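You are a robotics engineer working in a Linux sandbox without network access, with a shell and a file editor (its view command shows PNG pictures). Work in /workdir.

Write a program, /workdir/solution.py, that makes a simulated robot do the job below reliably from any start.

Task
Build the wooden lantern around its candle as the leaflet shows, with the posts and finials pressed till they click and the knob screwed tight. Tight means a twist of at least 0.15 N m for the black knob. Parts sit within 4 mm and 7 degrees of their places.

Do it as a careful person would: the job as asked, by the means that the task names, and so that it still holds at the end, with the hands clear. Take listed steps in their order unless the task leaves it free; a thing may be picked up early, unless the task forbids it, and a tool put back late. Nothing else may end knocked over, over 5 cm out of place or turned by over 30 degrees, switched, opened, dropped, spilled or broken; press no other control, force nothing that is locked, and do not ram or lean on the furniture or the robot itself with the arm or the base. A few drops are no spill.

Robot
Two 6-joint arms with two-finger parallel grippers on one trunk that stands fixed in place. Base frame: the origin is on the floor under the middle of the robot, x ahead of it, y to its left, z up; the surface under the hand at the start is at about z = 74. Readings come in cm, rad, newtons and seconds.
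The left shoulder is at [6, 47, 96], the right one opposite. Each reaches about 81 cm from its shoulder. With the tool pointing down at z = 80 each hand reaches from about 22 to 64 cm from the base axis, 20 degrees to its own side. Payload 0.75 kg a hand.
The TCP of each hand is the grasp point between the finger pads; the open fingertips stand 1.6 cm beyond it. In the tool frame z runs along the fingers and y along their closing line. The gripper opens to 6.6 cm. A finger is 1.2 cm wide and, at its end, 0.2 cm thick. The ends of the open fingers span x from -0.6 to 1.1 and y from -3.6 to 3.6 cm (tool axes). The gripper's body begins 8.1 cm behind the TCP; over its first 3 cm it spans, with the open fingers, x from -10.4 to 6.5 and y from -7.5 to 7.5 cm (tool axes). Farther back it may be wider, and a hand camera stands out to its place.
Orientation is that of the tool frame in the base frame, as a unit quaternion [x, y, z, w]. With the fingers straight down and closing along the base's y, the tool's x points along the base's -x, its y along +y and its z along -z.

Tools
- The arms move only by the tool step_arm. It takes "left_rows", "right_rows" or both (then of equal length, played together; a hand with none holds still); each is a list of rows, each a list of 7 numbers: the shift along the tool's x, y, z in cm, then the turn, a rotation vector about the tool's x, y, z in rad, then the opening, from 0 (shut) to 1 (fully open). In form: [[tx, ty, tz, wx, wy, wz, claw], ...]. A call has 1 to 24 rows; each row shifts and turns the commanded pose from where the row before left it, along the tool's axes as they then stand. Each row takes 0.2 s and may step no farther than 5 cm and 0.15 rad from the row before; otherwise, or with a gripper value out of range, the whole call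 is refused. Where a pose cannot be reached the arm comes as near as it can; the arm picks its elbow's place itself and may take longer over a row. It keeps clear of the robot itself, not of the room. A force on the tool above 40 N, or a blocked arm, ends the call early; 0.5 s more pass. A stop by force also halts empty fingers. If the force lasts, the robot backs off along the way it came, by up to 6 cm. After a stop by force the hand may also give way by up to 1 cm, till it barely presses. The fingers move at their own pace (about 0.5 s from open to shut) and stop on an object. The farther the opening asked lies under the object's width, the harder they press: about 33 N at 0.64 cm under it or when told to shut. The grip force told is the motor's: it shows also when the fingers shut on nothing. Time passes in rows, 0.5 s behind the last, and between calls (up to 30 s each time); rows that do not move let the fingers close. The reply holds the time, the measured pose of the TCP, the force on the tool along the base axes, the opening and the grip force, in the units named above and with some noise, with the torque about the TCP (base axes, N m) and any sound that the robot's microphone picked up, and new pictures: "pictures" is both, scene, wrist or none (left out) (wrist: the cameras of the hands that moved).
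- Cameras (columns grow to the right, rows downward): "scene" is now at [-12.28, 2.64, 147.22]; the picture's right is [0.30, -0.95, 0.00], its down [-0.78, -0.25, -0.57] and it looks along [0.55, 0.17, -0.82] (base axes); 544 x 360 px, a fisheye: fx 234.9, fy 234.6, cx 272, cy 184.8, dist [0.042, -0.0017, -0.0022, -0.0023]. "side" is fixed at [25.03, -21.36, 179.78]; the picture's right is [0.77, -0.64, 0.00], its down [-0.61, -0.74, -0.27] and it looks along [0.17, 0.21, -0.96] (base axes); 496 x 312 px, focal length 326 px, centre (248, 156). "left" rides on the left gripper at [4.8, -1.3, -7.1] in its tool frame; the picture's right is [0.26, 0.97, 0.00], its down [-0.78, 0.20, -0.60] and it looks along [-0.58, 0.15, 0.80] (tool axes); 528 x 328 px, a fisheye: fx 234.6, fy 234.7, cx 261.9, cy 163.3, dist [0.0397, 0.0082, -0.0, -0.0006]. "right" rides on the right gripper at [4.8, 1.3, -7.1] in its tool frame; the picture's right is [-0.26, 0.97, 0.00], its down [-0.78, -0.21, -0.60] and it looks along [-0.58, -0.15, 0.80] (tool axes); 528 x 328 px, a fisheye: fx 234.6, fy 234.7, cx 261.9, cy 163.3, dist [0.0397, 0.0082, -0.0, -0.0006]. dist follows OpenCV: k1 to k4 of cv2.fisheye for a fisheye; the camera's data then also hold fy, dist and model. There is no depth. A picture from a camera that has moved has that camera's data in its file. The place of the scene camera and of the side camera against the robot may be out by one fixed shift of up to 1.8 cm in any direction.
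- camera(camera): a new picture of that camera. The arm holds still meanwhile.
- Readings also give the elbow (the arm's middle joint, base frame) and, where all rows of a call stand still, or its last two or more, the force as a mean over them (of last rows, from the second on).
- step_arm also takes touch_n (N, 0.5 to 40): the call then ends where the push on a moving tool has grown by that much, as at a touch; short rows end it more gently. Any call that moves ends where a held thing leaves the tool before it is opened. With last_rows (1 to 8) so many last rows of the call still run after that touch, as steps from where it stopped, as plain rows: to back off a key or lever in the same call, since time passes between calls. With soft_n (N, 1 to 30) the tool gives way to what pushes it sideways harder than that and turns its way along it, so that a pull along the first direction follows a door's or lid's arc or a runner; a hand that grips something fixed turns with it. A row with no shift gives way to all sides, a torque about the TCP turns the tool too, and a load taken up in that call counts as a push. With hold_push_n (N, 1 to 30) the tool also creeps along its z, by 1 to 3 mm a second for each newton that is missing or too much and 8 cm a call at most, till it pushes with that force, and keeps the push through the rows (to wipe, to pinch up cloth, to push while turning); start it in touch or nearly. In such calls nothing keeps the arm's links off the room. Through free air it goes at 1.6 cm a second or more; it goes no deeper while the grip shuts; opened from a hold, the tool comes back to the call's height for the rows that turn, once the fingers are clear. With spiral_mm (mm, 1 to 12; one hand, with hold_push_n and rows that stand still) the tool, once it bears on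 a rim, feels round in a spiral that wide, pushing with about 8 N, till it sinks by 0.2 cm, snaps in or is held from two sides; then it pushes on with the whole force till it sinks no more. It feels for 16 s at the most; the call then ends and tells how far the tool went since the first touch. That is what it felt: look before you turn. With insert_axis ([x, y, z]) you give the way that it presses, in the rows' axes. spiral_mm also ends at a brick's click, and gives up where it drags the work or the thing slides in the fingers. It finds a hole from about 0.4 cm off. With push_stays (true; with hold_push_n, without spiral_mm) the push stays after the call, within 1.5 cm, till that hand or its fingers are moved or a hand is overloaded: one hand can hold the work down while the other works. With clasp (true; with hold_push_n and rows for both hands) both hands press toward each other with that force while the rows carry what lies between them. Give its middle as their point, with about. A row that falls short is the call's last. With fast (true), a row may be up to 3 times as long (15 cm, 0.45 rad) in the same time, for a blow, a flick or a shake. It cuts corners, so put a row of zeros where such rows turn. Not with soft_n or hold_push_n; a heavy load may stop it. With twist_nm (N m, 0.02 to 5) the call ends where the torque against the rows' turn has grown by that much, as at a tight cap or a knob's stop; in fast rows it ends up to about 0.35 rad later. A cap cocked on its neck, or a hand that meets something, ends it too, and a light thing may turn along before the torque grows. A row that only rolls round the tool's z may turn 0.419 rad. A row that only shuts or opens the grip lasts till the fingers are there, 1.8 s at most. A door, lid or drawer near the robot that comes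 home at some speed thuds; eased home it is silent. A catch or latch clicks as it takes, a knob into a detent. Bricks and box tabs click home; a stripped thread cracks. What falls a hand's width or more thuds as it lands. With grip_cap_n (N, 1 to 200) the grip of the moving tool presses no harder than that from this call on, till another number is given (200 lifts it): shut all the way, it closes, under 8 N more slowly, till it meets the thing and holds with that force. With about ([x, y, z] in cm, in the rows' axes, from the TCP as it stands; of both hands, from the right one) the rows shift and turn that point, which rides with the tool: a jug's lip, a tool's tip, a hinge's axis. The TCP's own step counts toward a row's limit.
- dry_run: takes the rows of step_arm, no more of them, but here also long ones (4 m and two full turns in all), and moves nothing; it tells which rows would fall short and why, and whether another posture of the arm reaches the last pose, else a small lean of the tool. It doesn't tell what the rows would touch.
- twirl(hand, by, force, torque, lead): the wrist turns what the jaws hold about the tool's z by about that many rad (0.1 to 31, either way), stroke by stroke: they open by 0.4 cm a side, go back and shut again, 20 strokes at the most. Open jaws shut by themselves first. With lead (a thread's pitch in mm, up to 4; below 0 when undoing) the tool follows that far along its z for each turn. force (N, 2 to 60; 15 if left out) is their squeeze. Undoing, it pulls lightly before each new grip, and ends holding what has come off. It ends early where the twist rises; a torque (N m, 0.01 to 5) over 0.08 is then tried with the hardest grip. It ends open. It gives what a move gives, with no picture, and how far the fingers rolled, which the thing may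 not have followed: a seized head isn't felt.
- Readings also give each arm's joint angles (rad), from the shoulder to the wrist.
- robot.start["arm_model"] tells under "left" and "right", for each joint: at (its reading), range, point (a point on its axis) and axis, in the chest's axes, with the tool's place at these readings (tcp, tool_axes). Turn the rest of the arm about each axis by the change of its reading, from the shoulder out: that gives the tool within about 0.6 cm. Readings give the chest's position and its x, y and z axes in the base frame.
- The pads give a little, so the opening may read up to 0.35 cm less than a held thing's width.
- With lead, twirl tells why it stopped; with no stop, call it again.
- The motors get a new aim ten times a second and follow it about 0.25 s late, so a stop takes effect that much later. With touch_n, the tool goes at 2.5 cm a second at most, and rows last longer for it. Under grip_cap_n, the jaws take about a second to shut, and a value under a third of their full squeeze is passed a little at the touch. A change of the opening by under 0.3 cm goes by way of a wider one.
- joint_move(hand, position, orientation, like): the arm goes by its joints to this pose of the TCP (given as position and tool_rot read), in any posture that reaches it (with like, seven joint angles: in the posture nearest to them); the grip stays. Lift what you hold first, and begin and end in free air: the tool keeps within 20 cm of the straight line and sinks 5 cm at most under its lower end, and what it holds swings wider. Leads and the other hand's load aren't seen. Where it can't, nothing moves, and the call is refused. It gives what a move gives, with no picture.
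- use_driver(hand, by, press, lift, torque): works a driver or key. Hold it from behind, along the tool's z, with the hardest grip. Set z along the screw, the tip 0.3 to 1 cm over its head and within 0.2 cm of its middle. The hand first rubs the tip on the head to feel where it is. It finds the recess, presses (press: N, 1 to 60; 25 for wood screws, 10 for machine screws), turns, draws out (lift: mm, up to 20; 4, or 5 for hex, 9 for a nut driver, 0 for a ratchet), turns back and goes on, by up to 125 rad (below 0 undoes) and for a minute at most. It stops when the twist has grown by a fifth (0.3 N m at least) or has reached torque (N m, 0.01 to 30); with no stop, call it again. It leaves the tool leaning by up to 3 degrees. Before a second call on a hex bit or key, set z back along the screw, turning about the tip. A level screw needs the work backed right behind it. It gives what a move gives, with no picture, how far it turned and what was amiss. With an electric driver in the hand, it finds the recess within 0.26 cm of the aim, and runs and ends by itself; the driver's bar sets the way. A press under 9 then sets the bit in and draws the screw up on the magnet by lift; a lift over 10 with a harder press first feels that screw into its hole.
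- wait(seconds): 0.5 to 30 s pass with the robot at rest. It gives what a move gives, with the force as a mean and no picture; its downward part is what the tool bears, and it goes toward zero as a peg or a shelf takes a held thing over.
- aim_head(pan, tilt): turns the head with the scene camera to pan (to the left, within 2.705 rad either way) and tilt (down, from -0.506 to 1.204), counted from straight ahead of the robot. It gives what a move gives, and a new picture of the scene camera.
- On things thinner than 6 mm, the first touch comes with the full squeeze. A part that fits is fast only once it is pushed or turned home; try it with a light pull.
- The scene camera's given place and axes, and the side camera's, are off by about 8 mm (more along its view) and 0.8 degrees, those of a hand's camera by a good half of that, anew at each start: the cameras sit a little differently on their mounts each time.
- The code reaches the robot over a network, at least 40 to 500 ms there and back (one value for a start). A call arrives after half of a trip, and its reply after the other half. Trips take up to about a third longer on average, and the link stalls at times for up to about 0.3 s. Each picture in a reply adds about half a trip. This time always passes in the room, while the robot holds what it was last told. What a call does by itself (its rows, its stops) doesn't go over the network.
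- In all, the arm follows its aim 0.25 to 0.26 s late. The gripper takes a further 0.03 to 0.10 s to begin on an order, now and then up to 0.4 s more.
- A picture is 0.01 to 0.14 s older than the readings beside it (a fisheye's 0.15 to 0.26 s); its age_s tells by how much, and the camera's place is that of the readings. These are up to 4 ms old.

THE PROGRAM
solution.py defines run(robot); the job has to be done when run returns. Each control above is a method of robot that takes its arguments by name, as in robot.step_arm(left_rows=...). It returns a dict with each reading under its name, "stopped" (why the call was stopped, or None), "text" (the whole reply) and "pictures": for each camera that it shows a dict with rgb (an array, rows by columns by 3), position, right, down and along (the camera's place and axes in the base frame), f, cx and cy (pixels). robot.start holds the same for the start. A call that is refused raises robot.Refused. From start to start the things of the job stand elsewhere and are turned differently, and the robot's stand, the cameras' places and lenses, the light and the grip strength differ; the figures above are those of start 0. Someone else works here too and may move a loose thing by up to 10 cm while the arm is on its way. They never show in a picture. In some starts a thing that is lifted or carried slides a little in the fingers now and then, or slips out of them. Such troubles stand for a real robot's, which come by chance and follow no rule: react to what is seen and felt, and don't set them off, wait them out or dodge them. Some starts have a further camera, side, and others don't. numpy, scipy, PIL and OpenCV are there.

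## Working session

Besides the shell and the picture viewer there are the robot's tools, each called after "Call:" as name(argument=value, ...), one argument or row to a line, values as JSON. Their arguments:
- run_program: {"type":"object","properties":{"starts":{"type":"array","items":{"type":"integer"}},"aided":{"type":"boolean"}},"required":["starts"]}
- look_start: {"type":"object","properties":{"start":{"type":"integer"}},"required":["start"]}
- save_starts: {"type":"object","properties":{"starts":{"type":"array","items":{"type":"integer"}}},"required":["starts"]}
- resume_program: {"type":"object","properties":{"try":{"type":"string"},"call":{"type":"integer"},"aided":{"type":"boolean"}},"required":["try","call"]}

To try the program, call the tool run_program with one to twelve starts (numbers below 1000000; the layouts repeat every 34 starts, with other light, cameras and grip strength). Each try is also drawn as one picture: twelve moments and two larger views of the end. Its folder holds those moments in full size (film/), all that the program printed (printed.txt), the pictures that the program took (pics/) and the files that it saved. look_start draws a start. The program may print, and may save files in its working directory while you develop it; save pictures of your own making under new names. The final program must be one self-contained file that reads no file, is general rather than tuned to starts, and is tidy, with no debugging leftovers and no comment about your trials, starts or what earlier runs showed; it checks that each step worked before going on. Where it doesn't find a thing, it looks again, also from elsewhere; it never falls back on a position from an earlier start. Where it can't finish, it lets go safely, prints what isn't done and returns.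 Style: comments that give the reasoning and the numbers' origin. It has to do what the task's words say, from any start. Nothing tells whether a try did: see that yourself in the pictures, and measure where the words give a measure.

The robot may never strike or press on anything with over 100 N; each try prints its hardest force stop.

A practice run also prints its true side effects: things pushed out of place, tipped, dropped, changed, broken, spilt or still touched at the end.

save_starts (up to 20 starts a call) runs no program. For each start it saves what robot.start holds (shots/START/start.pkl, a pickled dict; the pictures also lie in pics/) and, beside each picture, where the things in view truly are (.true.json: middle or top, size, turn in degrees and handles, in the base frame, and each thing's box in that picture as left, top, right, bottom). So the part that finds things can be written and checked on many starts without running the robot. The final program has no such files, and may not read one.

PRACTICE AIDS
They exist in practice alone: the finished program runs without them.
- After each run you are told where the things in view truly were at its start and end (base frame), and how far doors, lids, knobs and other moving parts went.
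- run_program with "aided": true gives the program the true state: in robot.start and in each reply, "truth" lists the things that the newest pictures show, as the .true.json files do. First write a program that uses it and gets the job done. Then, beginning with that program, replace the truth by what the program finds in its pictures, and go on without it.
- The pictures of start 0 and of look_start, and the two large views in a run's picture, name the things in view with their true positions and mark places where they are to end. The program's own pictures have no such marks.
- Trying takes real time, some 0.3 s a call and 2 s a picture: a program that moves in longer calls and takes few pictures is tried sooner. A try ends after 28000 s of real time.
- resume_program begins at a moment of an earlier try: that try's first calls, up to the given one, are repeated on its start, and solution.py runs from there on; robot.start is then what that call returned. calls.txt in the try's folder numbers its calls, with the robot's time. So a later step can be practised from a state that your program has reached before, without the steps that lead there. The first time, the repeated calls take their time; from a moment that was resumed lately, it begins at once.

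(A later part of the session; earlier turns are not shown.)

```bash
cd /workdir; cat src/a_*.py src/b_*.py
```

```text
"""Builds the wooden lantern with two soft arms and their hand cameras.

Lengths are in cm and angles in rad, in the robot's base frame; a pose is a 4 x 4 matrix.
"""
import itertools

import cv2
import numpy as np
from scipy.linalg import block_diag
from scipy.sparse.csgraph import dijkstra
from scipy.spatial.transform import Rotation

cv2.setNumThreads(1)

HANDS = ('left', 'right')
TABLE = 74.0                      # the task's height of the work surface
UP = np.array([0.0, 0.0, 1.0])
QUARTERS = [k * np.pi / 2 for k in range(4)]


class Trouble(Exception):
    """A step did not work; the caller may look again and repeat it."""


# ---------------------------------------------------------------- poses

def turn(vector):
    return cv2.Rodrigues(np.asarray(vector, float))[0]


def turn_of(R):
    return Rotation.from_matrix(R).as_rotvec()


def about_y(angle):
    return turn([0, angle, 0])


def about_z(angle):
    return turn([0, 0, angle])


def pose(place=(0, 0, 0), R=np.eye(3)):
    T = np.eye(4)
    T[:3, :3], T[:3, 3] = R, place
    return T


def upright(place, yaw=0.0):
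    return pose(place, about_z(yaw))


def inverse(T):
    return pose(-T[:3, 3] @ T[:3, :3], T[:3, :3].T)


def carry(T, points):
    return np.asarray(points) @ T[:3, :3].T + T[:3, 3]


def nudged(T, step):
    """T shifted by step[:3] and turned about its own origin by step[3:], along its parent's axes."""
    return pose(T[:3, 3] + step[:3], turn(step[3:]) @ T[:3, :3])


def shifted(T, step):
    return pose(T[:3, 3] + step, T[:3, :3])


def step_to(T1, T0):
    """The step that nudges T0 into T1."""
    return np.concatenate([T1[:3, 3] - T0[:3, 3], turn_of(T1[:3, :3] @ T0[:3, :3].T)])


def yaw_of(T):
    return np.arctan2(T[1, 0], T[0, 0])


def lean_of(T):
    return np.arccos(np.clip(T[2, 2], -1, 1))


def wrap(angle, period=2 * np.pi):
    return (angle + period / 2) % period - period / 2


def ramp(value, low, high):
    return np.clip((value - low) / (high - low), 0, 1)


def norm(v):
    return np.sqrt((np.asarray(v, float) ** 2).sum(-1))


def unit(v):
    return v / (norm(v)[..., None] + 1e-12)


def cross(a, b):
    return a[..., [1, 2, 0]] * b[..., [2, 0, 1]] - a[..., [2, 0, 1]] * b[..., [1, 2, 0]]


def skew(v):
    return np.array([[0, -v[2], v[1]], [v[2], 0, -v[0]], [-v[1], v[0], 0]])


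def spread(shift, height, lean, yaw):
    """Standard deviations of a pose: sideways, up, tipping and turning."""
    return np.array([shift, shift, height, lean, lean, yaw], float)


def tool_axes(heading, tilt, roll=0.0):
    """Fingers down, tipped forward by tilt towards heading, then rolled about themselves."""
    return about_z(heading) @ about_y(-tilt) @ np.diag([-1.0, 1, -1]) @ about_z(roll)


# ---------------------------------------------------------------- the arm as its motors read it

# Link lengths and joint ranges are those of robot.start['arm_model'], with the signs of the
# right arm; the third of the seven readings belongs to a joint that these arms do not have.
SHOULDER = {'left': np.array([6.0, 47, 96]), 'right': np.array([6.0, -47, 96])}
UPPER_ARM, FOREARM, HAND_LENGTH = np.array([5.95, 0, 30]), 30.0, 19.97
CRANK = np.arctan2(UPPER_ARM[0], UPPER_ARM[2])
LOWEST = np.array([-3.05, -1.81, 0.035, -3.05, -1.83, -3.05])
HIGHEST = np.array([3.05, 1.22, 3.10, 3.05, 2.19, 3.05])
READINGS = [0, 1, 3, 4, 5, 6]
SIGNS = {'left': np.array([-1, 1, 1, -1, 1, -1]), 'right': np.ones(6)}


def linkage(side, q):
    """The tool's pose, and a point and the direction of each joint's axis."""
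    waist = about_z(q[0])
    upper = waist @ about_y(q[1])
    fore = upper @ about_y(q[2])
    rolled = fore @ about_z(q[3])
    tool = rolled @ about_y(q[4]) @ about_z(q[5])
    elbow = SHOULDER[side] + upper @ UPPER_ARM
    wrist = elbow + fore[:, 2] * FOREARM
    points = np.array([SHOULDER[side], SHOULDER[side], elbow, wrist, wrist, wrist])
    axes = np.array([UP, waist[:, 1], waist[:, 1], fore[:, 2], rolled[:, 1], tool[:, 2]])
    return pose(wrist + tool[:, 2] * HAND_LENGTH, tool), points, axes


def joints_for(side, T):
    """Joint angles for any number of tool poses, elbow up and wrist bent forward."""
    wrist = T[..., :3, 3] - T[..., :3, 2] * HAND_LENGTH - SHOULDER[side]
    upper = norm(UPPER_ARM)
    bend = np.arccos(np.clip((norm(wrist) ** 2 - upper ** 2 - FOREARM ** 2) / (2 * upper * FOREARM), -1, 1))
    waist = np.arctan2(wrist[..., 1], wrist[..., 0])
    pitch = (np.arctan2(norm(wrist[..., :2]), wrist[..., 2]) + bend
             - np.arctan2(FOREARM * np.sin(bend), upper + FOREARM * np.cos(bend)))
    c, s, cp, sp = (f(angle)[..., None] for angle in (waist, pitch) for f in (np.cos, np.sin))
    out, y, up = c * T[..., 0, :3] + s * T[..., 1, :3], c * T[..., 1, :3] - s * T[..., 0, :3], T[..., 2, :3]
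    x, z = cp * out - sp * up, sp * out + cp * up   # the tool's axes along the forearm's
    return np.stack([waist, pitch - bend - CRANK, bend + CRANK, np.arctan2(y[..., 2], x[..., 2]),
                     np.arccos(np.clip(z[..., 2], -1, 1)), np.arctan2(z[..., 1], -z[..., 0])], -1)


def strain(q):
    """What a posture costs: nothing when easy, without bound near a joint's stop or a straight elbow or wrist."""
    bend, twist, pitch, roll = q[..., 2] - CRANK, abs(q[..., 3]), q[..., 4], abs(q[..., 5])
    cost = (3 * ramp(-bend, -0.9, -0.4) ** 2 + 2 * ramp(-pitch, -0.7, -0.3) ** 2 + 0.3 * twist ** 2
            + ramp(roll, 2.6, 2.9))
    allowed = ((q > LOWEST + 0.12) & (q < HIGHEST - 0.12)).all(-1) & (bend > 0.4) & (bend < 2.4) & (pitch > 0.3) & (twist < 1.9)
    return np.where(allowed, cost, np.inf)


def loads(side, q):
    """The weight on each joint, from how far out the arm's mass lies from its axis; about 1 at full stretch."""
    T, points, axes = linkage(side, q)
    masses = [0.4 * points[1] + 0.6 * points[2], 0.6 * points[2] + 0.4 * points[3], (points[3] + T[:3, 3]) / 2]
    beyond = np.array([np.sum(masses[k:], 0) - (3 - k) * point for k, point in zip((0, 0, 1, 2, 2, 2), points)])
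    return -cross(axes, beyond)[:, 2] / 60


# ---------------------------------------------------------------- shapes

GREEN, BROWN, CREAM, WHITE, BLACK, GREY = range(6)


class Shape:
    """A thing as boxes, upright cylinders and balls, with sample points on its edges.

    An edge point is a row of: place, direction of the edge, the normals of the two faces that
    meet there, colour, and the length of edge that it stands for.
    """

    def __init__(self, colour, spacing):
        self.colour, self.spacing = colour, spacing
        self.boxes, self.cylinders, self.balls = [], [], []
        self.edges = np.zeros((0, 14))

    def _points(self, place, along, face1, face2, colour, length):
        rows = np.zeros((len(place), 14))
        rows[:, :3], rows[:, 3:6], rows[:, 6:9], rows[:, 9:12] = place, along, face1, face2
        rows[:, 12], rows[:, 13] = self.colour if colour is None else colour, length / len(place)
        return rows

    def line(self, a, b, face1, face2, colour=None):
        a, b = np.array(a, float), np.array(b, float)
        count = max(2, round(norm(b - a) / self.spacing))
        place = a + np.outer((np.arange(count) + 0.8) / (count + 0.6), b - a)   # keeps off the corners
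        self.edges = np.vstack([self.edges, self._points(place, unit(b - a), face1, face2, colour, norm(b - a))])
        return self

    def rectangle(self, x, y, z, wide, deep, facing, inward=False, colour=None):
        """The rim of a level face that looks up (1) or down (-1); inward makes it a hole's rim."""
        for side, along, half, length in ((0, 1, wide / 2, deep / 2), (1, 0, deep / 2, wide / 2)):
            for out in (np.eye(3)[side], -np.eye(3)[side]):
                middle, reach = np.array([x, y, z]) + out * half, np.eye(3)[along] * length
                self.line(middle - reach, middle + reach, UP * facing, -out if inward else out, colour)
        return self

    def ring(self, x, y, z, radius, facing, inward=False, colour=None):
        count = max(10, round(2 * np.pi * radius / self.spacing))
        angle = np.arange(count) * 2 * np.pi / count
        out = np.c_[np.cos(angle), np.sin(angle), np.zeros(count)]
        rows = self._points([x, y, z] + radius * out, cross(UP, out), UP * facing, -out if inward else out,
                            colour, 2 * np.pi * radius)
        self.edges = np.vstack([self.edges, rows])
        return self

    def solid(self, x, y, low, high, wide, deep):
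        self.boxes.append((np.array([x, y, (low + high) / 2]), np.array([wide, deep, high - low]) / 2))
        return self

    def box(self, x, y, low, high, wide, deep, ends=(-1, 1), colour=None):
        for facing in ends:
            self.rectangle(x, y, high if facing > 0 else low, wide, deep, facing, colour=colour)
        for i, j in itertools.product((-1, 1), repeat=2):
            corner = x + i * wide / 2, y + j * deep / 2
            self.line((*corner, low), (*corner, high), (i, 0, 0), (0, j, 0), colour)
        return self.solid(x, y, low, high, wide, deep)

    def cylinder(self, x, y, low, high, radius, ends=(-1, 1), colour=None):
        for facing in ends:
            self.ring(x, y, high if facing > 0 else low, radius, facing, colour=colour)
        self.cylinders.append((x, y, low, high, radius, colour))
        return self

    def ball(self, z, radius, half_height):
        self.balls.append((np.array([0, 0, z]), np.array([radius, radius, half_height])))
        return self

    def done(self):
        """Works out the boxes round all solids, and the ball round those."""
        self.blocks = (self.boxes + self.balls
                       + [(np.array([x, y, (low + high) / 2]), np.array([r, r, (high - low) / 2]))
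                          for x, y, low, high, r, _ in self.cylinders])
        self.rounding = [0.0] * len(self.boxes) + [half[0] for _, half in self.blocks[len(self.boxes):]]
        extremes = np.array([*self.edges[:, :3], *(middle + sign * half for middle, half in self.blocks for sign in (-1, 1))])
        low, high = extremes.min(0), extremes.max(0)
        self.middle, self.half = (low + high) / 2, (high - low) / 2
        self.radius, self.height = norm(self.half), high[2]
        return self

    def outline(self, eye):
        """The edge points that face the eye, with the outlines of the round solids."""
        view = eye - self.edges[:, :3]
        found = [self.edges[((view * self.edges[:, 6:9]).sum(1) > 0) | ((view * self.edges[:, 9:12]).sum(1) > 0)]]
        for x, y, low, high, radius, colour in self.cylinders:
            towards = eye[:2] - [x, y]
            count = max(1, round((high - low) / self.spacing))
            heights = np.outer(low + (high - low) * (np.arange(count) + 0.5) / count, UP)
            for sign in (-1, 1) if norm(towards) > 1.5 * radius else ():
                angle = np.arctan2(towards[1], towards[0]) + sign * np.arccos(radius / norm(towards))
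                out, view = np.array([np.cos(angle), np.sin(angle), 0]), np.array([*unit(towards), 0])
                found.append(self._points([x, y, 0] + radius * out + heights, UP, out + view, out - view,
                                          colour, high - low))
        for middle, half in self.balls:
            view = (eye - middle) / half
            first = unit(cross(view, np.array([0.6, 0.8, 0])))
            second, angle = cross(unit(view), first), np.arange(32)[:, None] * np.pi / 16
            out = first * np.cos(angle) + second * np.sin(angle)
            place = view / (view @ view) + np.sqrt(max(1 - 1 / (view @ view), 0)) * out
            found.append(self._points(middle + place * half, unit(cross(view, out) * half), out + unit(view),
                                      out - unit(view), None, 2 * np.pi * half[0]))
        return np.vstack(found)

    def hides(self, points, eye):
        """Which of the points have one of the solids between them and the eye."""
        skin = 0.02   # a point on a solid's own surface must not count as behind it
        ray = eye - points + 1e-9
        hidden = np.zeros(len(points), bool)

        def slabs(start, way, half):
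            a, b = (-half - start) / way, (half - start) / way
            return np.minimum(a, b).max(1), np.maximum(a, b).min(1)

        def sphere(start, way):
            a, b = (way * way).sum(1), (start * way).sum(1)
            root = np.sqrt(np.maximum(b * b - a * ((start * start).sum(1) - 1), 0))
            return (-b - root) / a, (-b + root) / a

        spans = [slabs(points - middle, ray, half - skin) for middle, half in self.boxes]
        spans += [sphere((points - middle) / (half - skin), ray / (half - skin)) for middle, half in self.balls]
        for x, y, low, high, radius, _ in self.cylinders:
            a = sphere((points[:, :2] - [x, y]) / (radius - skin), ray[:, :2] / (radius - skin))
            b = slabs(points[:, 2:] - (low + high) / 2, ray[:, 2:], (high - low) / 2 - skin)
            spans.append((np.maximum(a[0], b[0]), np.minimum(a[1], b[1])))
        for enter, leave in spans:
            hidden |= (leave > np.maximum(enter, 0)) & (enter < 1)
        return hidden


# The kit's sizes, measured from close pictures of its parts. Each part's origin is the middle of
# its underside.
BASE_TOP = 2.0
CORNERS = [(5.0 * i, 5.0 * j) for i, j in ((1, 1), (-1, 1), (-1, -1), (1, -1))]
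TENON, POST_TOP = 1.1, 14.12
PANEL_HEIGHT = 12.8
ROOF_TOP, SCREW_TOP = 1.42, 7.7
ROOF_PINS = [(1.045 * x, 1.045 * y) for x, y in CORNERS]
BLOCK_HEIGHT = 1.2
BLOCK_WIDTHS = {'large block': 5.8, 'medium block': 4.5, 'small block': 3.2}
TRAY_FLOOR, TRAY_RIM, TRAY_SIZE = 0.5, 1.5, (32.0, 28.0)
LEAFLET_LEAN = 0.41
RACK_PLACES, POST_ROW, PANEL_ROW = (-4.6, 0.6, 5.8, 11.0), -6.95, 6.05   # along and across the left tray


def kit_shapes():
    shapes = {}
    base = shapes['base'] = Shape(BROWN, 0.5).box(0, 0, 0.25, BASE_TOP, 14.5, 14.5)
    base.cylinder(0, 0, BASE_TOP, BASE_TOP + 0.7, 0.33, (1,), CREAM)
    for x, y in CORNERS:
        base.rectangle(x, y, BASE_TOP, 1.2, 1.2, 1, inward=True)
    shapes['dish'] = Shape(BROWN, 0.4).cylinder(0, 0, 0, 1.5, 2.9).ring(0, 0, 1.5, 2.3, 1, inward=True)
    shapes['candle'] = Shape(CREAM, 0.5).cylinder(0, 0, 0, 7.0, 2.19).solid(0, 0, 7.0, 8.9, 0.8, 0.8)
    post = shapes['post'] = Shape(GREY, 0.6).box(0, 0, TENON, POST_TOP, 2.0, 2.0).solid(0, 0, 0, TENON, 1.1, 1.1)
    post.cylinder(0, 0, POST_TOP, 15.0, 0.33, (1,), CREAM)
    shapes['panel'] = Shape(BROWN, 0.7).box(0, 0, 0, PANEL_HEIGHT, 8.6, 0.5)
    roof = shapes['roof'] = Shape(GREY, 0.5).box(0, 0, 0, ROOF_TOP, 13.25, 13.25)
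    roof.box(0, 0, ROOF_TOP, 4.8, 1.15, 1.15, (1,), CREAM).cylinder(0, 0, 4.8, SCREW_TOP, 0.36, (1,))
    for x, y in ROOF_PINS:
        roof.cylinder(x, y, ROOF_TOP, ROOF_TOP + 0.7, 0.3, (1,), CREAM)
    for name, wide in BLOCK_WIDTHS.items():
        block = shapes[name] = Shape(BROWN, 0.35).box(0, 0, 0, BLOCK_HEIGHT, wide, wide)
        block.rectangle(0, 0, BLOCK_HEIGHT, 1.3, 1.3, 1, inward=True)
    shapes['bead'] = Shape(GREY, 0.2).ball(0.9, 1.17, 0.98).ring(0, 0, 1.82, 0.42, 1, inward=True)
    shapes['knob'] = Shape(BLACK, 0.3).ball(1.55, 1.48, 1.6)
    shapes['finial'] = Shape(BLACK, 0.2).cylinder(0, 0, 0, 0.95, 0.83, (-1,)).ball(0.95, 0.83, 0.85)
    long, wide = TRAY_SIZE
    tray = shapes['tray'] = Shape(GREEN, 1.0).rectangle(0, 0, 0, long - 0.25, wide - 0.25, -1)
    tray.rectangle(0, 0, TRAY_RIM - 0.15, long - 0.1, wide - 0.1, 1)   # the rim is rounded
    tray.solid(0, 0, 0, TRAY_FLOOR, long - 0.3, wide - 0.3)
    for sign in (-1, 1):
        tray.solid(sign * (long / 2 - 0.45), 0, 0, TRAY_RIM - 0.15, 0.6, wide - 0.3)
        tray.solid(0, sign * (wide / 2 - 0.45), 0, TRAY_RIM - 0.15, long - 0.3, 0.6)
    rack = shapes['rack'] = Shape(CREAM, 0.8).box(3.2, POST_ROW, TRAY_FLOOR, TRAY_FLOOR + TENON, 20.0, 3.4, (1,))
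    for x in RACK_PLACES:
        rack.solid(x - 0.65, PANEL_ROW, TRAY_FLOOR, 1.7, 0.6, 7.2).solid(x + 0.65, PANEL_ROW, TRAY_FLOOR, 1.7, 0.6, 7.2)
    shapes['leaflet'] = Shape(CREAM, 1.5).box(0, 0, 0, 29.7, 0.3, 42.0)
    shapes['lantern'] = Shape(BROWN, 1.0).solid(0, 0, 0, 17.5, 14.5, 14.5).solid(0, 0, 17.5, 25.0, 5.8, 5.8)
    # The robot's own stand, with the margin at which the arms refuse to go nearer.
    shapes['stand'] = Shape(BLACK, 1.0).solid(-6, 0, 0, 85.0, 50, 130)
    shapes['wall'] = Shape(GREY, 1.0).solid(0, -5, 0, 100, 200, 10)
    shapes['sticks'] = Shape(CREAM, 0.8).box(10, 5, TRAY_FLOOR, 1.7, 0.8, 10, (1,)).box(4, 5, TRAY_FLOOR, 1.7, 0.8, 10, (1,))
    # The gripper behind its fingers, within the span that the task gives: the rail, the bracket,
    # the camera and the wrist.
    shapes['gripper'] = (Shape(BLACK, 1.0).solid(0.25, 0, -11.1, -8.1, 7.5, 15.0).solid(-6.9, 0, -14.0, -8.1, 7.0, 6.0)
                         .solid(5.0, 0, -11.0, -6.2, 3.0, 5.0).solid(0, 0, -23.0, -11.1, 7.0, 7.0))
    shapes['fingers'] = Shape(BLACK, 1.0).solid(0.6, 0, -8.1, 1.6, 5.0, 13.0)
    shapes['forearm'] = Shape(BLACK, 1.0).solid(0, 0, -3.0, FOREARM, 7.0, 7.0)
    return {name: shape.done() for name, shape in shapes.items()}


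SHAPES = kit_shapes()

# A finger in the tool frame, measured from the hand cameras' pictures, with y counted outward from
# its inner face. Its tip, knuckle, bulge and root are each given as z, both ends in x, and thickness.
FINGER = [(1.6, -0.18, 0.78, 0.21), (-3.4, -1.4, 1.9, 3.0), (-4.7, -1.7, 2.95, 3.9), (-7.0, -2.0, 3.2, 4.2)]
TIP = np.array([0.3, 0.0, 1.6])


def finger_corners(gap, side):
    return [np.array([(x, side * (gap / 2 + y), z) for x in (back, front) for y in (0, thick)])
            for z, back, front, thick in FINGER]


def finger_shape(gap):
    """The edges that both fingertips show against the background: outer, inner and the very end."""
    shape = Shape(BLACK, 0.25)
    for side in (-1, 1):
        tip, inward = finger_corners(gap, side)[0], (0, -side, 0)
        shape.line(tip[3], tip[3] + [0.648, 1.17 * side, -3.0], (0.98, 0, 0.2), (0, 0.93 * side, 0.37))
        shape.line(tip[0], tip[0] + [-1.026, 0.264 * side, -3.0], (-0.95, 0, 0.3), inward)
        shape.line(tip[0], tip[2], UP, inward)
    return shape.done()
```

```bash
cd /workdir; cat src/c_*.py
```

```text
# ---------------------------------------------------------------- pictures

class Picture:
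    """One picture with its lens, its pose T, and how much each pixel has of each of the kit's colours."""

    def __init__(self, data, camera):
        self.camera, self.T = camera, camera.pose()
        self.focus = np.array([data['f'], data.get('fy', data['f'])])
        self.centre = np.array([data['cx'], data['cy']]) - 0.5   # counted from the first pixel's middle
        self.fisheye = np.array(data['dist']) if data.get('model') == 'fisheye' else None
        rgb = cv2.GaussianBlur(data['rgb'].astype(np.float32), (0, 0), 0.6)
        rows, columns = rgb.shape[:2]
        self.inside = np.zeros((rows, columns), np.uint8)
        cv2.circle(self.inside, (columns // 2, rows // 2), round(1.19 * data['f']), 1, -1)   # the lens's circle
        self.inside[:3] = self.inside[-3:] = self.inside[:, :3] = self.inside[:, -3:] = 0
        self.free = self.inside.copy()
        # Colour steps count half as much again as brightness steps: shadows make none.
        tones = cv2.transform(rgb, np.array([[1 / 3, 1 / 3, 1 / 3], [1.5, -1.5, 0], [0, 1.5, -1.5]]))
        self.tones = (tones * 64).astype(np.int16)   # whole numbers save memory
        self.paint = self._colours(cv2.GaussianBlur(rgb, (0, 0), 0.5))

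    def _colours(self, rgb):
        """Colours are judged against the grey table, which takes out exposure and colour cast."""
        grid = np.mgrid[34:76:1.5, -60:60:1.5, TABLE:TABLE + 1].reshape(3, -1).T
        spots = self.pixels(grid)
        seen = self.sample(rgb, spots)[self.has(self.inside, spots)] + 1
        red, yellow = np.log(seen[:, 0] / seen[:, 1]), np.log(seen[:, 1] / seen[:, 2])
        grey = seen[(seen[:, 1] > 85) & (red > -0.045) & (red < 0.08) & (yellow > -0.08) & (yellow < 0.14)]
        if len(grey) > 60 or not self.camera.greys:
            self.camera.greys.append(np.median(grey if len(grey) > 10 else rgb.reshape(-1, 3), 0))
        # The cast belongs to the camera, the brightness also to the view.
        greys = np.array(self.camera.greys)
        table = np.median(greys / greys[:, 1:2], 0) * np.sqrt(greys[-1, 1] * np.median(greys[:, 1]))
        level = np.log((rgb + 12) / (table + 12).astype(np.float32))
        red, yellow, light = level[..., 0] - level[..., 1], level[..., 1] - level[..., 2], level[..., 1]
        paint = [None] * 6
        paint[GREEN] = ramp(-red, 0.025, 0.06) * ramp(yellow, 0.03, 0.09)
        paint[BROWN] = ramp(red, 0.07, 0.14)
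        paint[CREAM] = ramp(yellow, 0.04, 0.13) * ramp(red, -0.045, -0.015) * ramp(-red, -0.2, -0.12) * ramp(light, -0.7, -0.4)
        plain = ramp(-yellow, -0.1, -0.04) * ramp(-red, -0.1, -0.05)
        paint[GREY] = plain * ramp(light, -1.1, -0.7)
        paint[WHITE] = plain * np.clip(ramp(light, 0.02, 0.2) + ramp(-yellow, 0.02, 0.08), 0, 1) * ramp(light, -0.2, 0)
        paint[BLACK] = ramp(-light, 0.55, 0.95) * ramp(-red, -0.2, -0.1)
        return [(layer * 255).astype(np.uint8) for layer in paint]

    def pixels(self, points):
        seen = (points - self.T[:3, 3]) @ self.T[:3, :3]
        if self.fisheye is None:
            scale = 1 / np.maximum(seen[..., 2], 1e-3)
        else:
            aside = np.hypot(seen[..., 0], seen[..., 1]) + 1e-9
            angle = np.minimum(np.arctan2(aside, seen[..., 2]), 1.6)
            k, square = self.fisheye, angle * angle
            scale = angle * (1 + square * (k[0] + square * (k[1] + square * (k[2] + square * k[3])))) / aside
        return self.centre + self.focus * seen[..., :2] * scale[..., None]

    @staticmethod
    def sample(image, spots):
        flat = spots.reshape(-1, 2).astype(np.float32)
        padded = np.concatenate([flat, np.zeros((-len(flat) % 256, 2), np.float32)]).reshape(-1, 256, 2)
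        values = cv2.remap(image, padded, None, cv2.INTER_LINEAR, borderMode=cv2.BORDER_REPLICATE)
        return values.reshape(-1, *image.shape[2:])[:len(flat)].reshape(*spots.shape[:-1], *image.shape[2:])

    @staticmethod
    def has(mask, spots):
        index = np.clip(spots + 0.5, 0, [mask.shape[1] - 1, mask.shape[0] - 1]).astype(int)
        return mask[index[..., 1], index[..., 0]] > 0

    def blot(self, mask, corners, border=0):
        """Clears from the mask what the convex body with these corners covers."""
        corners = np.asarray(corners)
        share = np.linspace(0, 1, 6)[:, None, None, None]   # a fisheye bends the edges
        spots = self.pixels((corners * share + corners[:, None] * (1 - share)).reshape(-1, 3))
        hull = cv2.convexHull(np.clip(spots, -2000, 2000).round().astype(np.int32))
        cv2.fillConvexPoly(mask, hull, 0)
        if border:
            cv2.polylines(mask, [hull], True, 0, 2 * border)


class Sight:
    """The edges of one thing in one picture: where they should be, and where they are found."""

    def __init__(self, picture, thing, T, others):
        self.picture, self.thing = picture, thing
        eye = picture.T[:3, 3]
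        own_eye = carry(inverse(T), eye)
        edges = thing.shape.outline(own_eye)
        points = carry(T, edges[:, :3])
        keep = picture.has(picture.inside if thing.kind == 'fingers' else picture.free, picture.pixels(points))
        keep &= norm(cross(edges[:, 3:6], unit(own_eye - edges[:, :3]))) > 0.15   # not seen end on
        middle = carry(T, thing.shape.middle) - eye
        for shape, place in [(thing.shape, T)] + others if keep.any() else ():
            way = carry(place, shape.middle) - eye
            span = shape.radius / norm(way) + thing.shape.radius / norm(middle)
            if keep.any() and (span > 0.7 or norm(unit(way) - unit(middle)) < 1.1 * span):
                back = inverse(place)
                keep[keep] = ~shape.hides(carry(back, points[keep]), carry(back, eye))
        self.edges = edges[keep]
        view = own_eye - self.edges[:, :3]
        self.rim = ((view * self.edges[:, 6:9]).sum(1) > 0) != ((view * self.edges[:, 9:12]).sum(1) > 0)
        self.count, self.reach, self.share, self.worth = len(self.edges), None, 0.0, np.zeros(0)

    def project(self, T):
        """Works out each point's pixel, and how that moves across the edge as the thing does."""
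        points = carry(T, self.edges[:, :3])
        self.spots = self.picture.pixels(points)
        slope = (self.picture.pixels(points[:, None] + 1e-3 * np.eye(3)) - self.spots[:, None]) / 1e-3
        along = np.einsum('ni,nij->nj', self.edges[:, 3:6] @ T[:3, :3].T, slope)
        out = np.einsum('ni,nij->nj', (self.edges[:, 6:9] + self.edges[:, 9:12]) @ T[:3, :3].T, slope)
        across = unit(along[:, ::-1] * [1, -1])
        self.across = across * np.where((across * out).sum(1) < 0, -1, 1)[:, None]
        # Points nearer than 4 px to each other read the same pixels and so count for less.
        self.worth = np.minimum(norm(along) * self.edges[:, 13] / 4, 1)
        push = np.einsum('nij,nj->ni', slope, self.across)
        self.lever = np.c_[push, cross(points - carry(T, self.thing.shape.middle), push)]

    def doubt(self, covariance):
        """How far, in pixels, the edges may lie from where they are expected."""
        return 2.5 * np.sqrt(np.quantile(((self.lever @ covariance) * self.lever).sum(1), 0.8))

    def search(self, reach):
        """Looks across each edge for the sharpest step that has the thing's colour on its inner side."""
        self.reach = reach
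        stride = max(0.5, reach / 16)
        steps = np.arange(-round(reach / stride) - 5, round(reach / stride) + 6) * stride
        line = self.spots[:, None] + steps[:, None] * self.across[:, None]
        aside = 1.3 * self.across[:, None, ::-1] * [1, -1]
        tones = self.picture.sample(self.picture.tones, np.array([line - aside, line, line + aside])).mean(0) / 64
        sharp = norm(tones[:, 3:] - tones[:, :-3]) / np.sqrt(tones[:, 3:, 0] + tones[:, :-3, 0] + 16)
        paint = np.zeros(line.shape[:2])
        for colour in np.unique(self.edges[:, 12]):
            rows = self.edges[:, 12] == colour
            paint[rows] = self.picture.sample(self.picture.paint[int(colour)], line[rows]) / 255
        inner, outer = np.maximum(paint[:, :-9], paint[:, 2:-7]), paint[:, 9:]
        before, middle, after = sharp[:, 2:-4], sharp[:, 3:-3], sharp[:, 4:-2]
        where = (steps[:-9] + steps[9:]) / 2
        contrast = np.maximum(inner - outer, 0)
        if reach > 9:   # from afar only the border of the colour can be told from other edges
            fits = contrast * self.rim[:, None]
        else:
            fits = np.where(self.rim[:, None], (inner + contrast) / 2, np.maximum(inner, outer) / 2)
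        peak = (middle >= before) & (middle > after) & (middle > 0.3) & (fits > 0.12)
        score = peak * np.sqrt(middle) * fits * np.exp(-0.5 * (where / (0.6 * reach)) ** 2)
        best = np.arange(self.count), score.argmax(1)
        bend = np.minimum(before[best] - 2 * middle[best] + after[best], -1e-6)
        offset = where[best[1]] + stride * np.clip((before[best] - after[best]) / bend / 2, -1, 1)
        self.found = self.spots + offset[:, None] * self.across
        self.hit = score[best] > 0
        if self.thing.kind != 'fingers':
            self.hit &= self.picture.has(self.picture.free, self.found)

    def evidence(self):
        """The normal equations for the step of the thing against the camera."""
        miss = ((self.found - self.spots) * self.across).sum(1)
        self.share = (self.worth * self.hit * (abs(miss) < 1.1)).sum() / self.worth.sum()
        noise = max(0.5, self.reach / 5)
        weight = self.worth * self.hit / (1 + (miss / (2 * noise)) ** 2) ** 2 / noise ** 2
        # Blur and glare swell or shrink an outline by about 0.3 px; a seventh unknown takes that up.
        lever = np.c_[self.lever, self.rim]
        H, g = lever.T @ (lever * weight[:, None]), lever.T @ (weight * miss)
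        swell = H[:6, 6] / (H[6, 6] + 1 / 0.3 ** 2)
        H, g = H[:6, :6] - np.outer(swell, H[6, :6]), g[:6] - swell * g[6]
        # However many points agree, no picture fixes a thing better than to a third of a pixel.
        distance = norm(self.thing.middle() - self.picture.T[:3, 3])
        limit = max(0.015, 0.6 * noise * distance / self.picture.focus[0])
        damping = np.eye(6) + H * np.repeat([limit, limit / self.thing.shape.radius], 3) ** 2
        return np.linalg.solve(damping, H), np.linalg.solve(damping, g)


def agreement(sights):
    """The share of all the edges sought that were found in their places."""
    return sum(s.share * s.worth.sum() for s in sights) / (sum(s.worth.sum() for s in sights) + 1e-9)


# ---------------------------------------------------------------- the estimate of where everything is

class Frame:
    """A pose under a parent frame, with six unknowns in the estimate that nudge it."""

    def __init__(self, world, T, doubt, parent=None):
        self.world, self.unknowns = world, world.allot(6)
        self.put(T, doubt, parent)

    def put(self, T, doubt, parent=None):
        self.nominal, self.parent = T, parent
        self.world.forget(self.unknowns, doubt)

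    def loosen(self, doubt, about=None):
        """Adds doubt; that of the turn may be about another point of the parent frame."""
        lever = np.eye(6)
        if about is not None:
            lever[:3, 3:] = skew(about - self.local()[:3, 3])
        self.world.P[self.unknowns, self.unknowns] += lever @ np.diag(np.square(doubt)) @ lever.T

    def local(self):
        return nudged(self.nominal, self.world.x[self.unknowns])

    def pose(self):
        return self.local() if self.parent is None else self.parent.pose() @ self.local()

    def lever(self, point):
        """How the unknowns shift and turn a point that rides on this frame."""
        if self.parent is None:
            lever, axes = np.zeros((6, len(self.world.x))), np.eye(3)
        else:
            lever, axes = self.parent.lever(point), self.parent.pose()[:3, :3]
        lever[:3, self.unknowns] = np.hstack([axes, skew(self.pose()[:3, 3] - point) @ axes])
        lever[3:, self.unknowns] = np.hstack([np.zeros((3, 3)), axes])
        return lever

    def under(self, frame):
        return self.parent is not None and (self.parent is frame or self.parent.under(frame))


class Camera(Frame):
    def __init__(self, world, T, doubt, parent=None):
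        super().__init__(world, T, doubt, parent)
        self.greys = []   # the table's colour in each of its pictures


class Thing(Frame):
    def __init__(self, world, kind, T, doubt, parent=None):
        super().__init__(world, T, doubt, parent)
        self.kind, self.shape = kind, SHAPES.get(kind)

    def middle(self):
        return carry(self.pose(), self.shape.middle)


class Wrist:
    """Where a hand truly is, given its motors' readings q.

    The task says that a hand lies some millimetres and up to 6 degrees off its readings. That is
    modelled as a zero error of each joint, a sag of the three loaded joints, a shift and tip of
    the arm's foot, and a small remainder that wanders as the arm moves.
    """
    DOUBT = np.array([0.02, 0.012, 0.012, 0.04, 0.04, 0.04] + [0.012] * 3 + [0.5, 0.5, 0.7, 0.005, 0.005])
    WANDER = np.array([0.07] * 3 + [0.0025] * 3)
    parent = None

    def __init__(self, world, side, q):
        self.world, self.side, self.q = world, side, q
        self.errors, self.rest = world.allot(14), world.allot(6)
        world.forget(self.errors, self.DOUBT)
        world.forget(self.rest, self.WANDER)
        self.known = None, None

    def read(self, q):
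        moved = step_to(linkage(self.side, q)[0], linkage(self.side, self.q)[0])
        kept = 0.9 * np.exp(-norm(moved[:3]) / 15 - norm(moved[3:]))
        self.q = q
        x, P = self.world.x, self.world.P
        x[self.rest] *= kept
        P[self.rest] *= kept
        P[:, self.rest] *= kept
        P[self.rest, self.rest] += (1 - kept ** 2) * np.diag(self.WANDER ** 2)

    def _model(self, q):
        errors = self.world.x[self.errors]
        load = np.diag(loads(self.side, q))[:, [1, 2, 4]]
        T, points, axes = linkage(self.side, q + errors[:6] + load @ errors[6:9])
        foot = pose(SHOULDER[self.side] + errors[9:12], turn([*errors[12:], 0])) @ pose(-SHOULDER[self.side])
        return nudged(foot @ T, self.world.x[self.rest]), points, axes, load

    def _now(self):
        key = self.q.tobytes() + self.world.x[self.errors.start:self.rest.stop].tobytes()
        if key != self.known[0]:
            self.known = key, self._model(self.q)
        return self.known[1]

    def pose(self, q=None):
        return (self._now() if q is None else self._model(q))[0]

    def lever(self, point):
        T, points, axes, load = self._now()
        joints = np.vstack([cross(axes, point - points).T, axes.T])

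        def rigid(origin):
            return np.block([[np.eye(3), skew(origin - point)], [np.zeros((3, 3)), np.eye(3)]])

        lever = np.zeros((6, len(self.world.x)))
        lever[:, self.errors] = np.hstack([joints, joints @ load, rigid(SHOULDER[self.side])[:, :5]])
        lever[:, self.rest] = rigid(T[:3, 3])
        return lever

    def under(self, frame):
        return False


class World:
    """A Kalman filter over the errors of arms and cameras and the poses of all things."""
    # The farthest, in pixels, that a thing's edges are sought: large plain things can be followed
    # from far off, small ones would be mistaken for their neighbours.
    REACH = {'tray': 48, 'base': 40, 'fingers': 40, 'roof': 12, 'post': 7, 'panel': 7, 'rack': 7, 'sticks': 7}

    def __init__(self):
        self.x, self.P, self.things = np.zeros(0), np.zeros((0, 0)), []

    def allot(self, count):
        self.x, self.P = np.pad(self.x, (0, count)), np.pad(self.P, (0, count))
        return slice(len(self.x) - count, len(self.x))

    def forget(self, unknowns, doubt):
        self.x[unknowns] = self.P[unknowns] = self.P[:, unknowns] = 0
        self.P[unknowns, unknowns] = np.diag(np.square(doubt))

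    def add(self, kind, T, doubt, parent=None):
        self.things.append(Thing(self, kind, T, doubt, parent))
        return self.things[-1]

    def of(self, *kinds):
        return [thing for thing in self.things if thing.kind in kinds]

    def sight(self, picture, thing):
        others = [(other.shape, other.pose()) for other in self.things if other is not thing]
        return Sight(picture, thing, thing.pose(), [] if thing.kind == 'fingers' else others)

    def study(self, picture, things, tries=2):
        """Improves the estimate from one picture; returns each thing's Sight.

        A fit that finds few edges may have caught the wrong ones. It is then repeated with more
        doubt about the camera's pose, and from other likely turns of it; the best fit counts.
        """
        start, P, camera = self.x.copy(), self.P, picture.camera
        slack = camera.parent.rest if camera.parent else camera.unknowns
        wider = P.copy()
        wider[slack, slack] += np.diag((4 * Wrist.WANDER) ** 2)
        lever = camera.lever(picture.T[:3, 3])[3:]
        kicks = 1.3 * np.linalg.solve(np.linalg.cholesky(lever @ wider @ lever.T), lever @ wider)
        fits = []
        for k, kick in enumerate([0, 0, *kicks, *-kicks][:tries]):
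            self.x, self.P = start + kick, wider if k else P
            fitted, sights = self._fit(picture, things, start)
            fits.append((agreement(sights.values()) - 0.08 * (k > 0), -k, self.x, fitted, sights))
            if fits[-1][0] > 0.68:
                break
        share, _, x, fitted, sights = max(fits)
        self.x, self.P = (start, P) if tries > 2 and share < 0.35 else (x, fitted)
        picture.T = camera.pose()
        return sights

    def _fit(self, picture, things, start):
        """Fits the things' edges, from far to near."""
        camera, P = picture.camera, self.P
        picture.T = camera.pose()
        placed = {thing: (thing.shape, thing.pose()) for thing in self.things}
        sights, doubted = {}, set()
        for attempt in range(8):
            used, wide = [], False
            for thing in things:
                old = sights.get(thing)
                if old is None or (old.reach or 99) > 6:   # what is hidden changes with larger steps
                    others = [entry for other, entry in placed.items() if thing.kind != 'fingers' and other is not thing]
                    sights[thing] = Sight(picture, thing, thing.pose(), others)
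                sight = sights[thing]
                if sight.count < 6 or thing in doubted:
                    sight.reach = 2.5
                    continue
                sight.project(thing.pose())
                lever = thing.lever(thing.middle()) - camera.lever(thing.middle())
                reach, limit = sight.doubt(lever @ P @ lever.T), self.REACH.get(thing.kind, 12)
                if reach > 1.5 * limit and attempt < 3:
                    wide = True
                    continue
                last = old.reach if old is not None and old.reach else None
                sight.search(float(np.clip(reach, 2.5, limit) if last is None else max(2.5, np.clip(reach, last / 2.2, last / 1.4))))
                wide |= sight.reach > 2.5
                used.append((sight, lever))
            if not used:
                continue
            levers = np.vstack([lever for _, lever in used])
            spread_out = levers @ self.P
            for _ in range(3):
                H, g = zip(*(sight.evidence() for sight, _ in used))
                H = block_diag(*H)
                gain = np.linalg.solve((np.eye(len(H)) + H @ spread_out @ levers.T).T, spread_out).T
                self.x = start + gain @ (np.concatenate(g) + H @ levers @ (self.x - start))
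                picture.T = camera.pose()
                for sight, _ in used:
                    sight.project(sight.thing.pose())
            P = self.P - gain @ H @ spread_out
            placed = {thing: (thing.shape, thing.pose()) for thing in self.things}
            # A thing whose edges are mostly missing is not where it was thought; it must not pull at the rest.
            missing = {sight.thing for sight, _ in used if sight.reach <= 2.5 and sight.share < 0.3}
            doubted |= missing
            if not wide and not missing:
                break
        if not used:
            self.x, P = start, self.P
        return (P + P.T) / 2, sights
```

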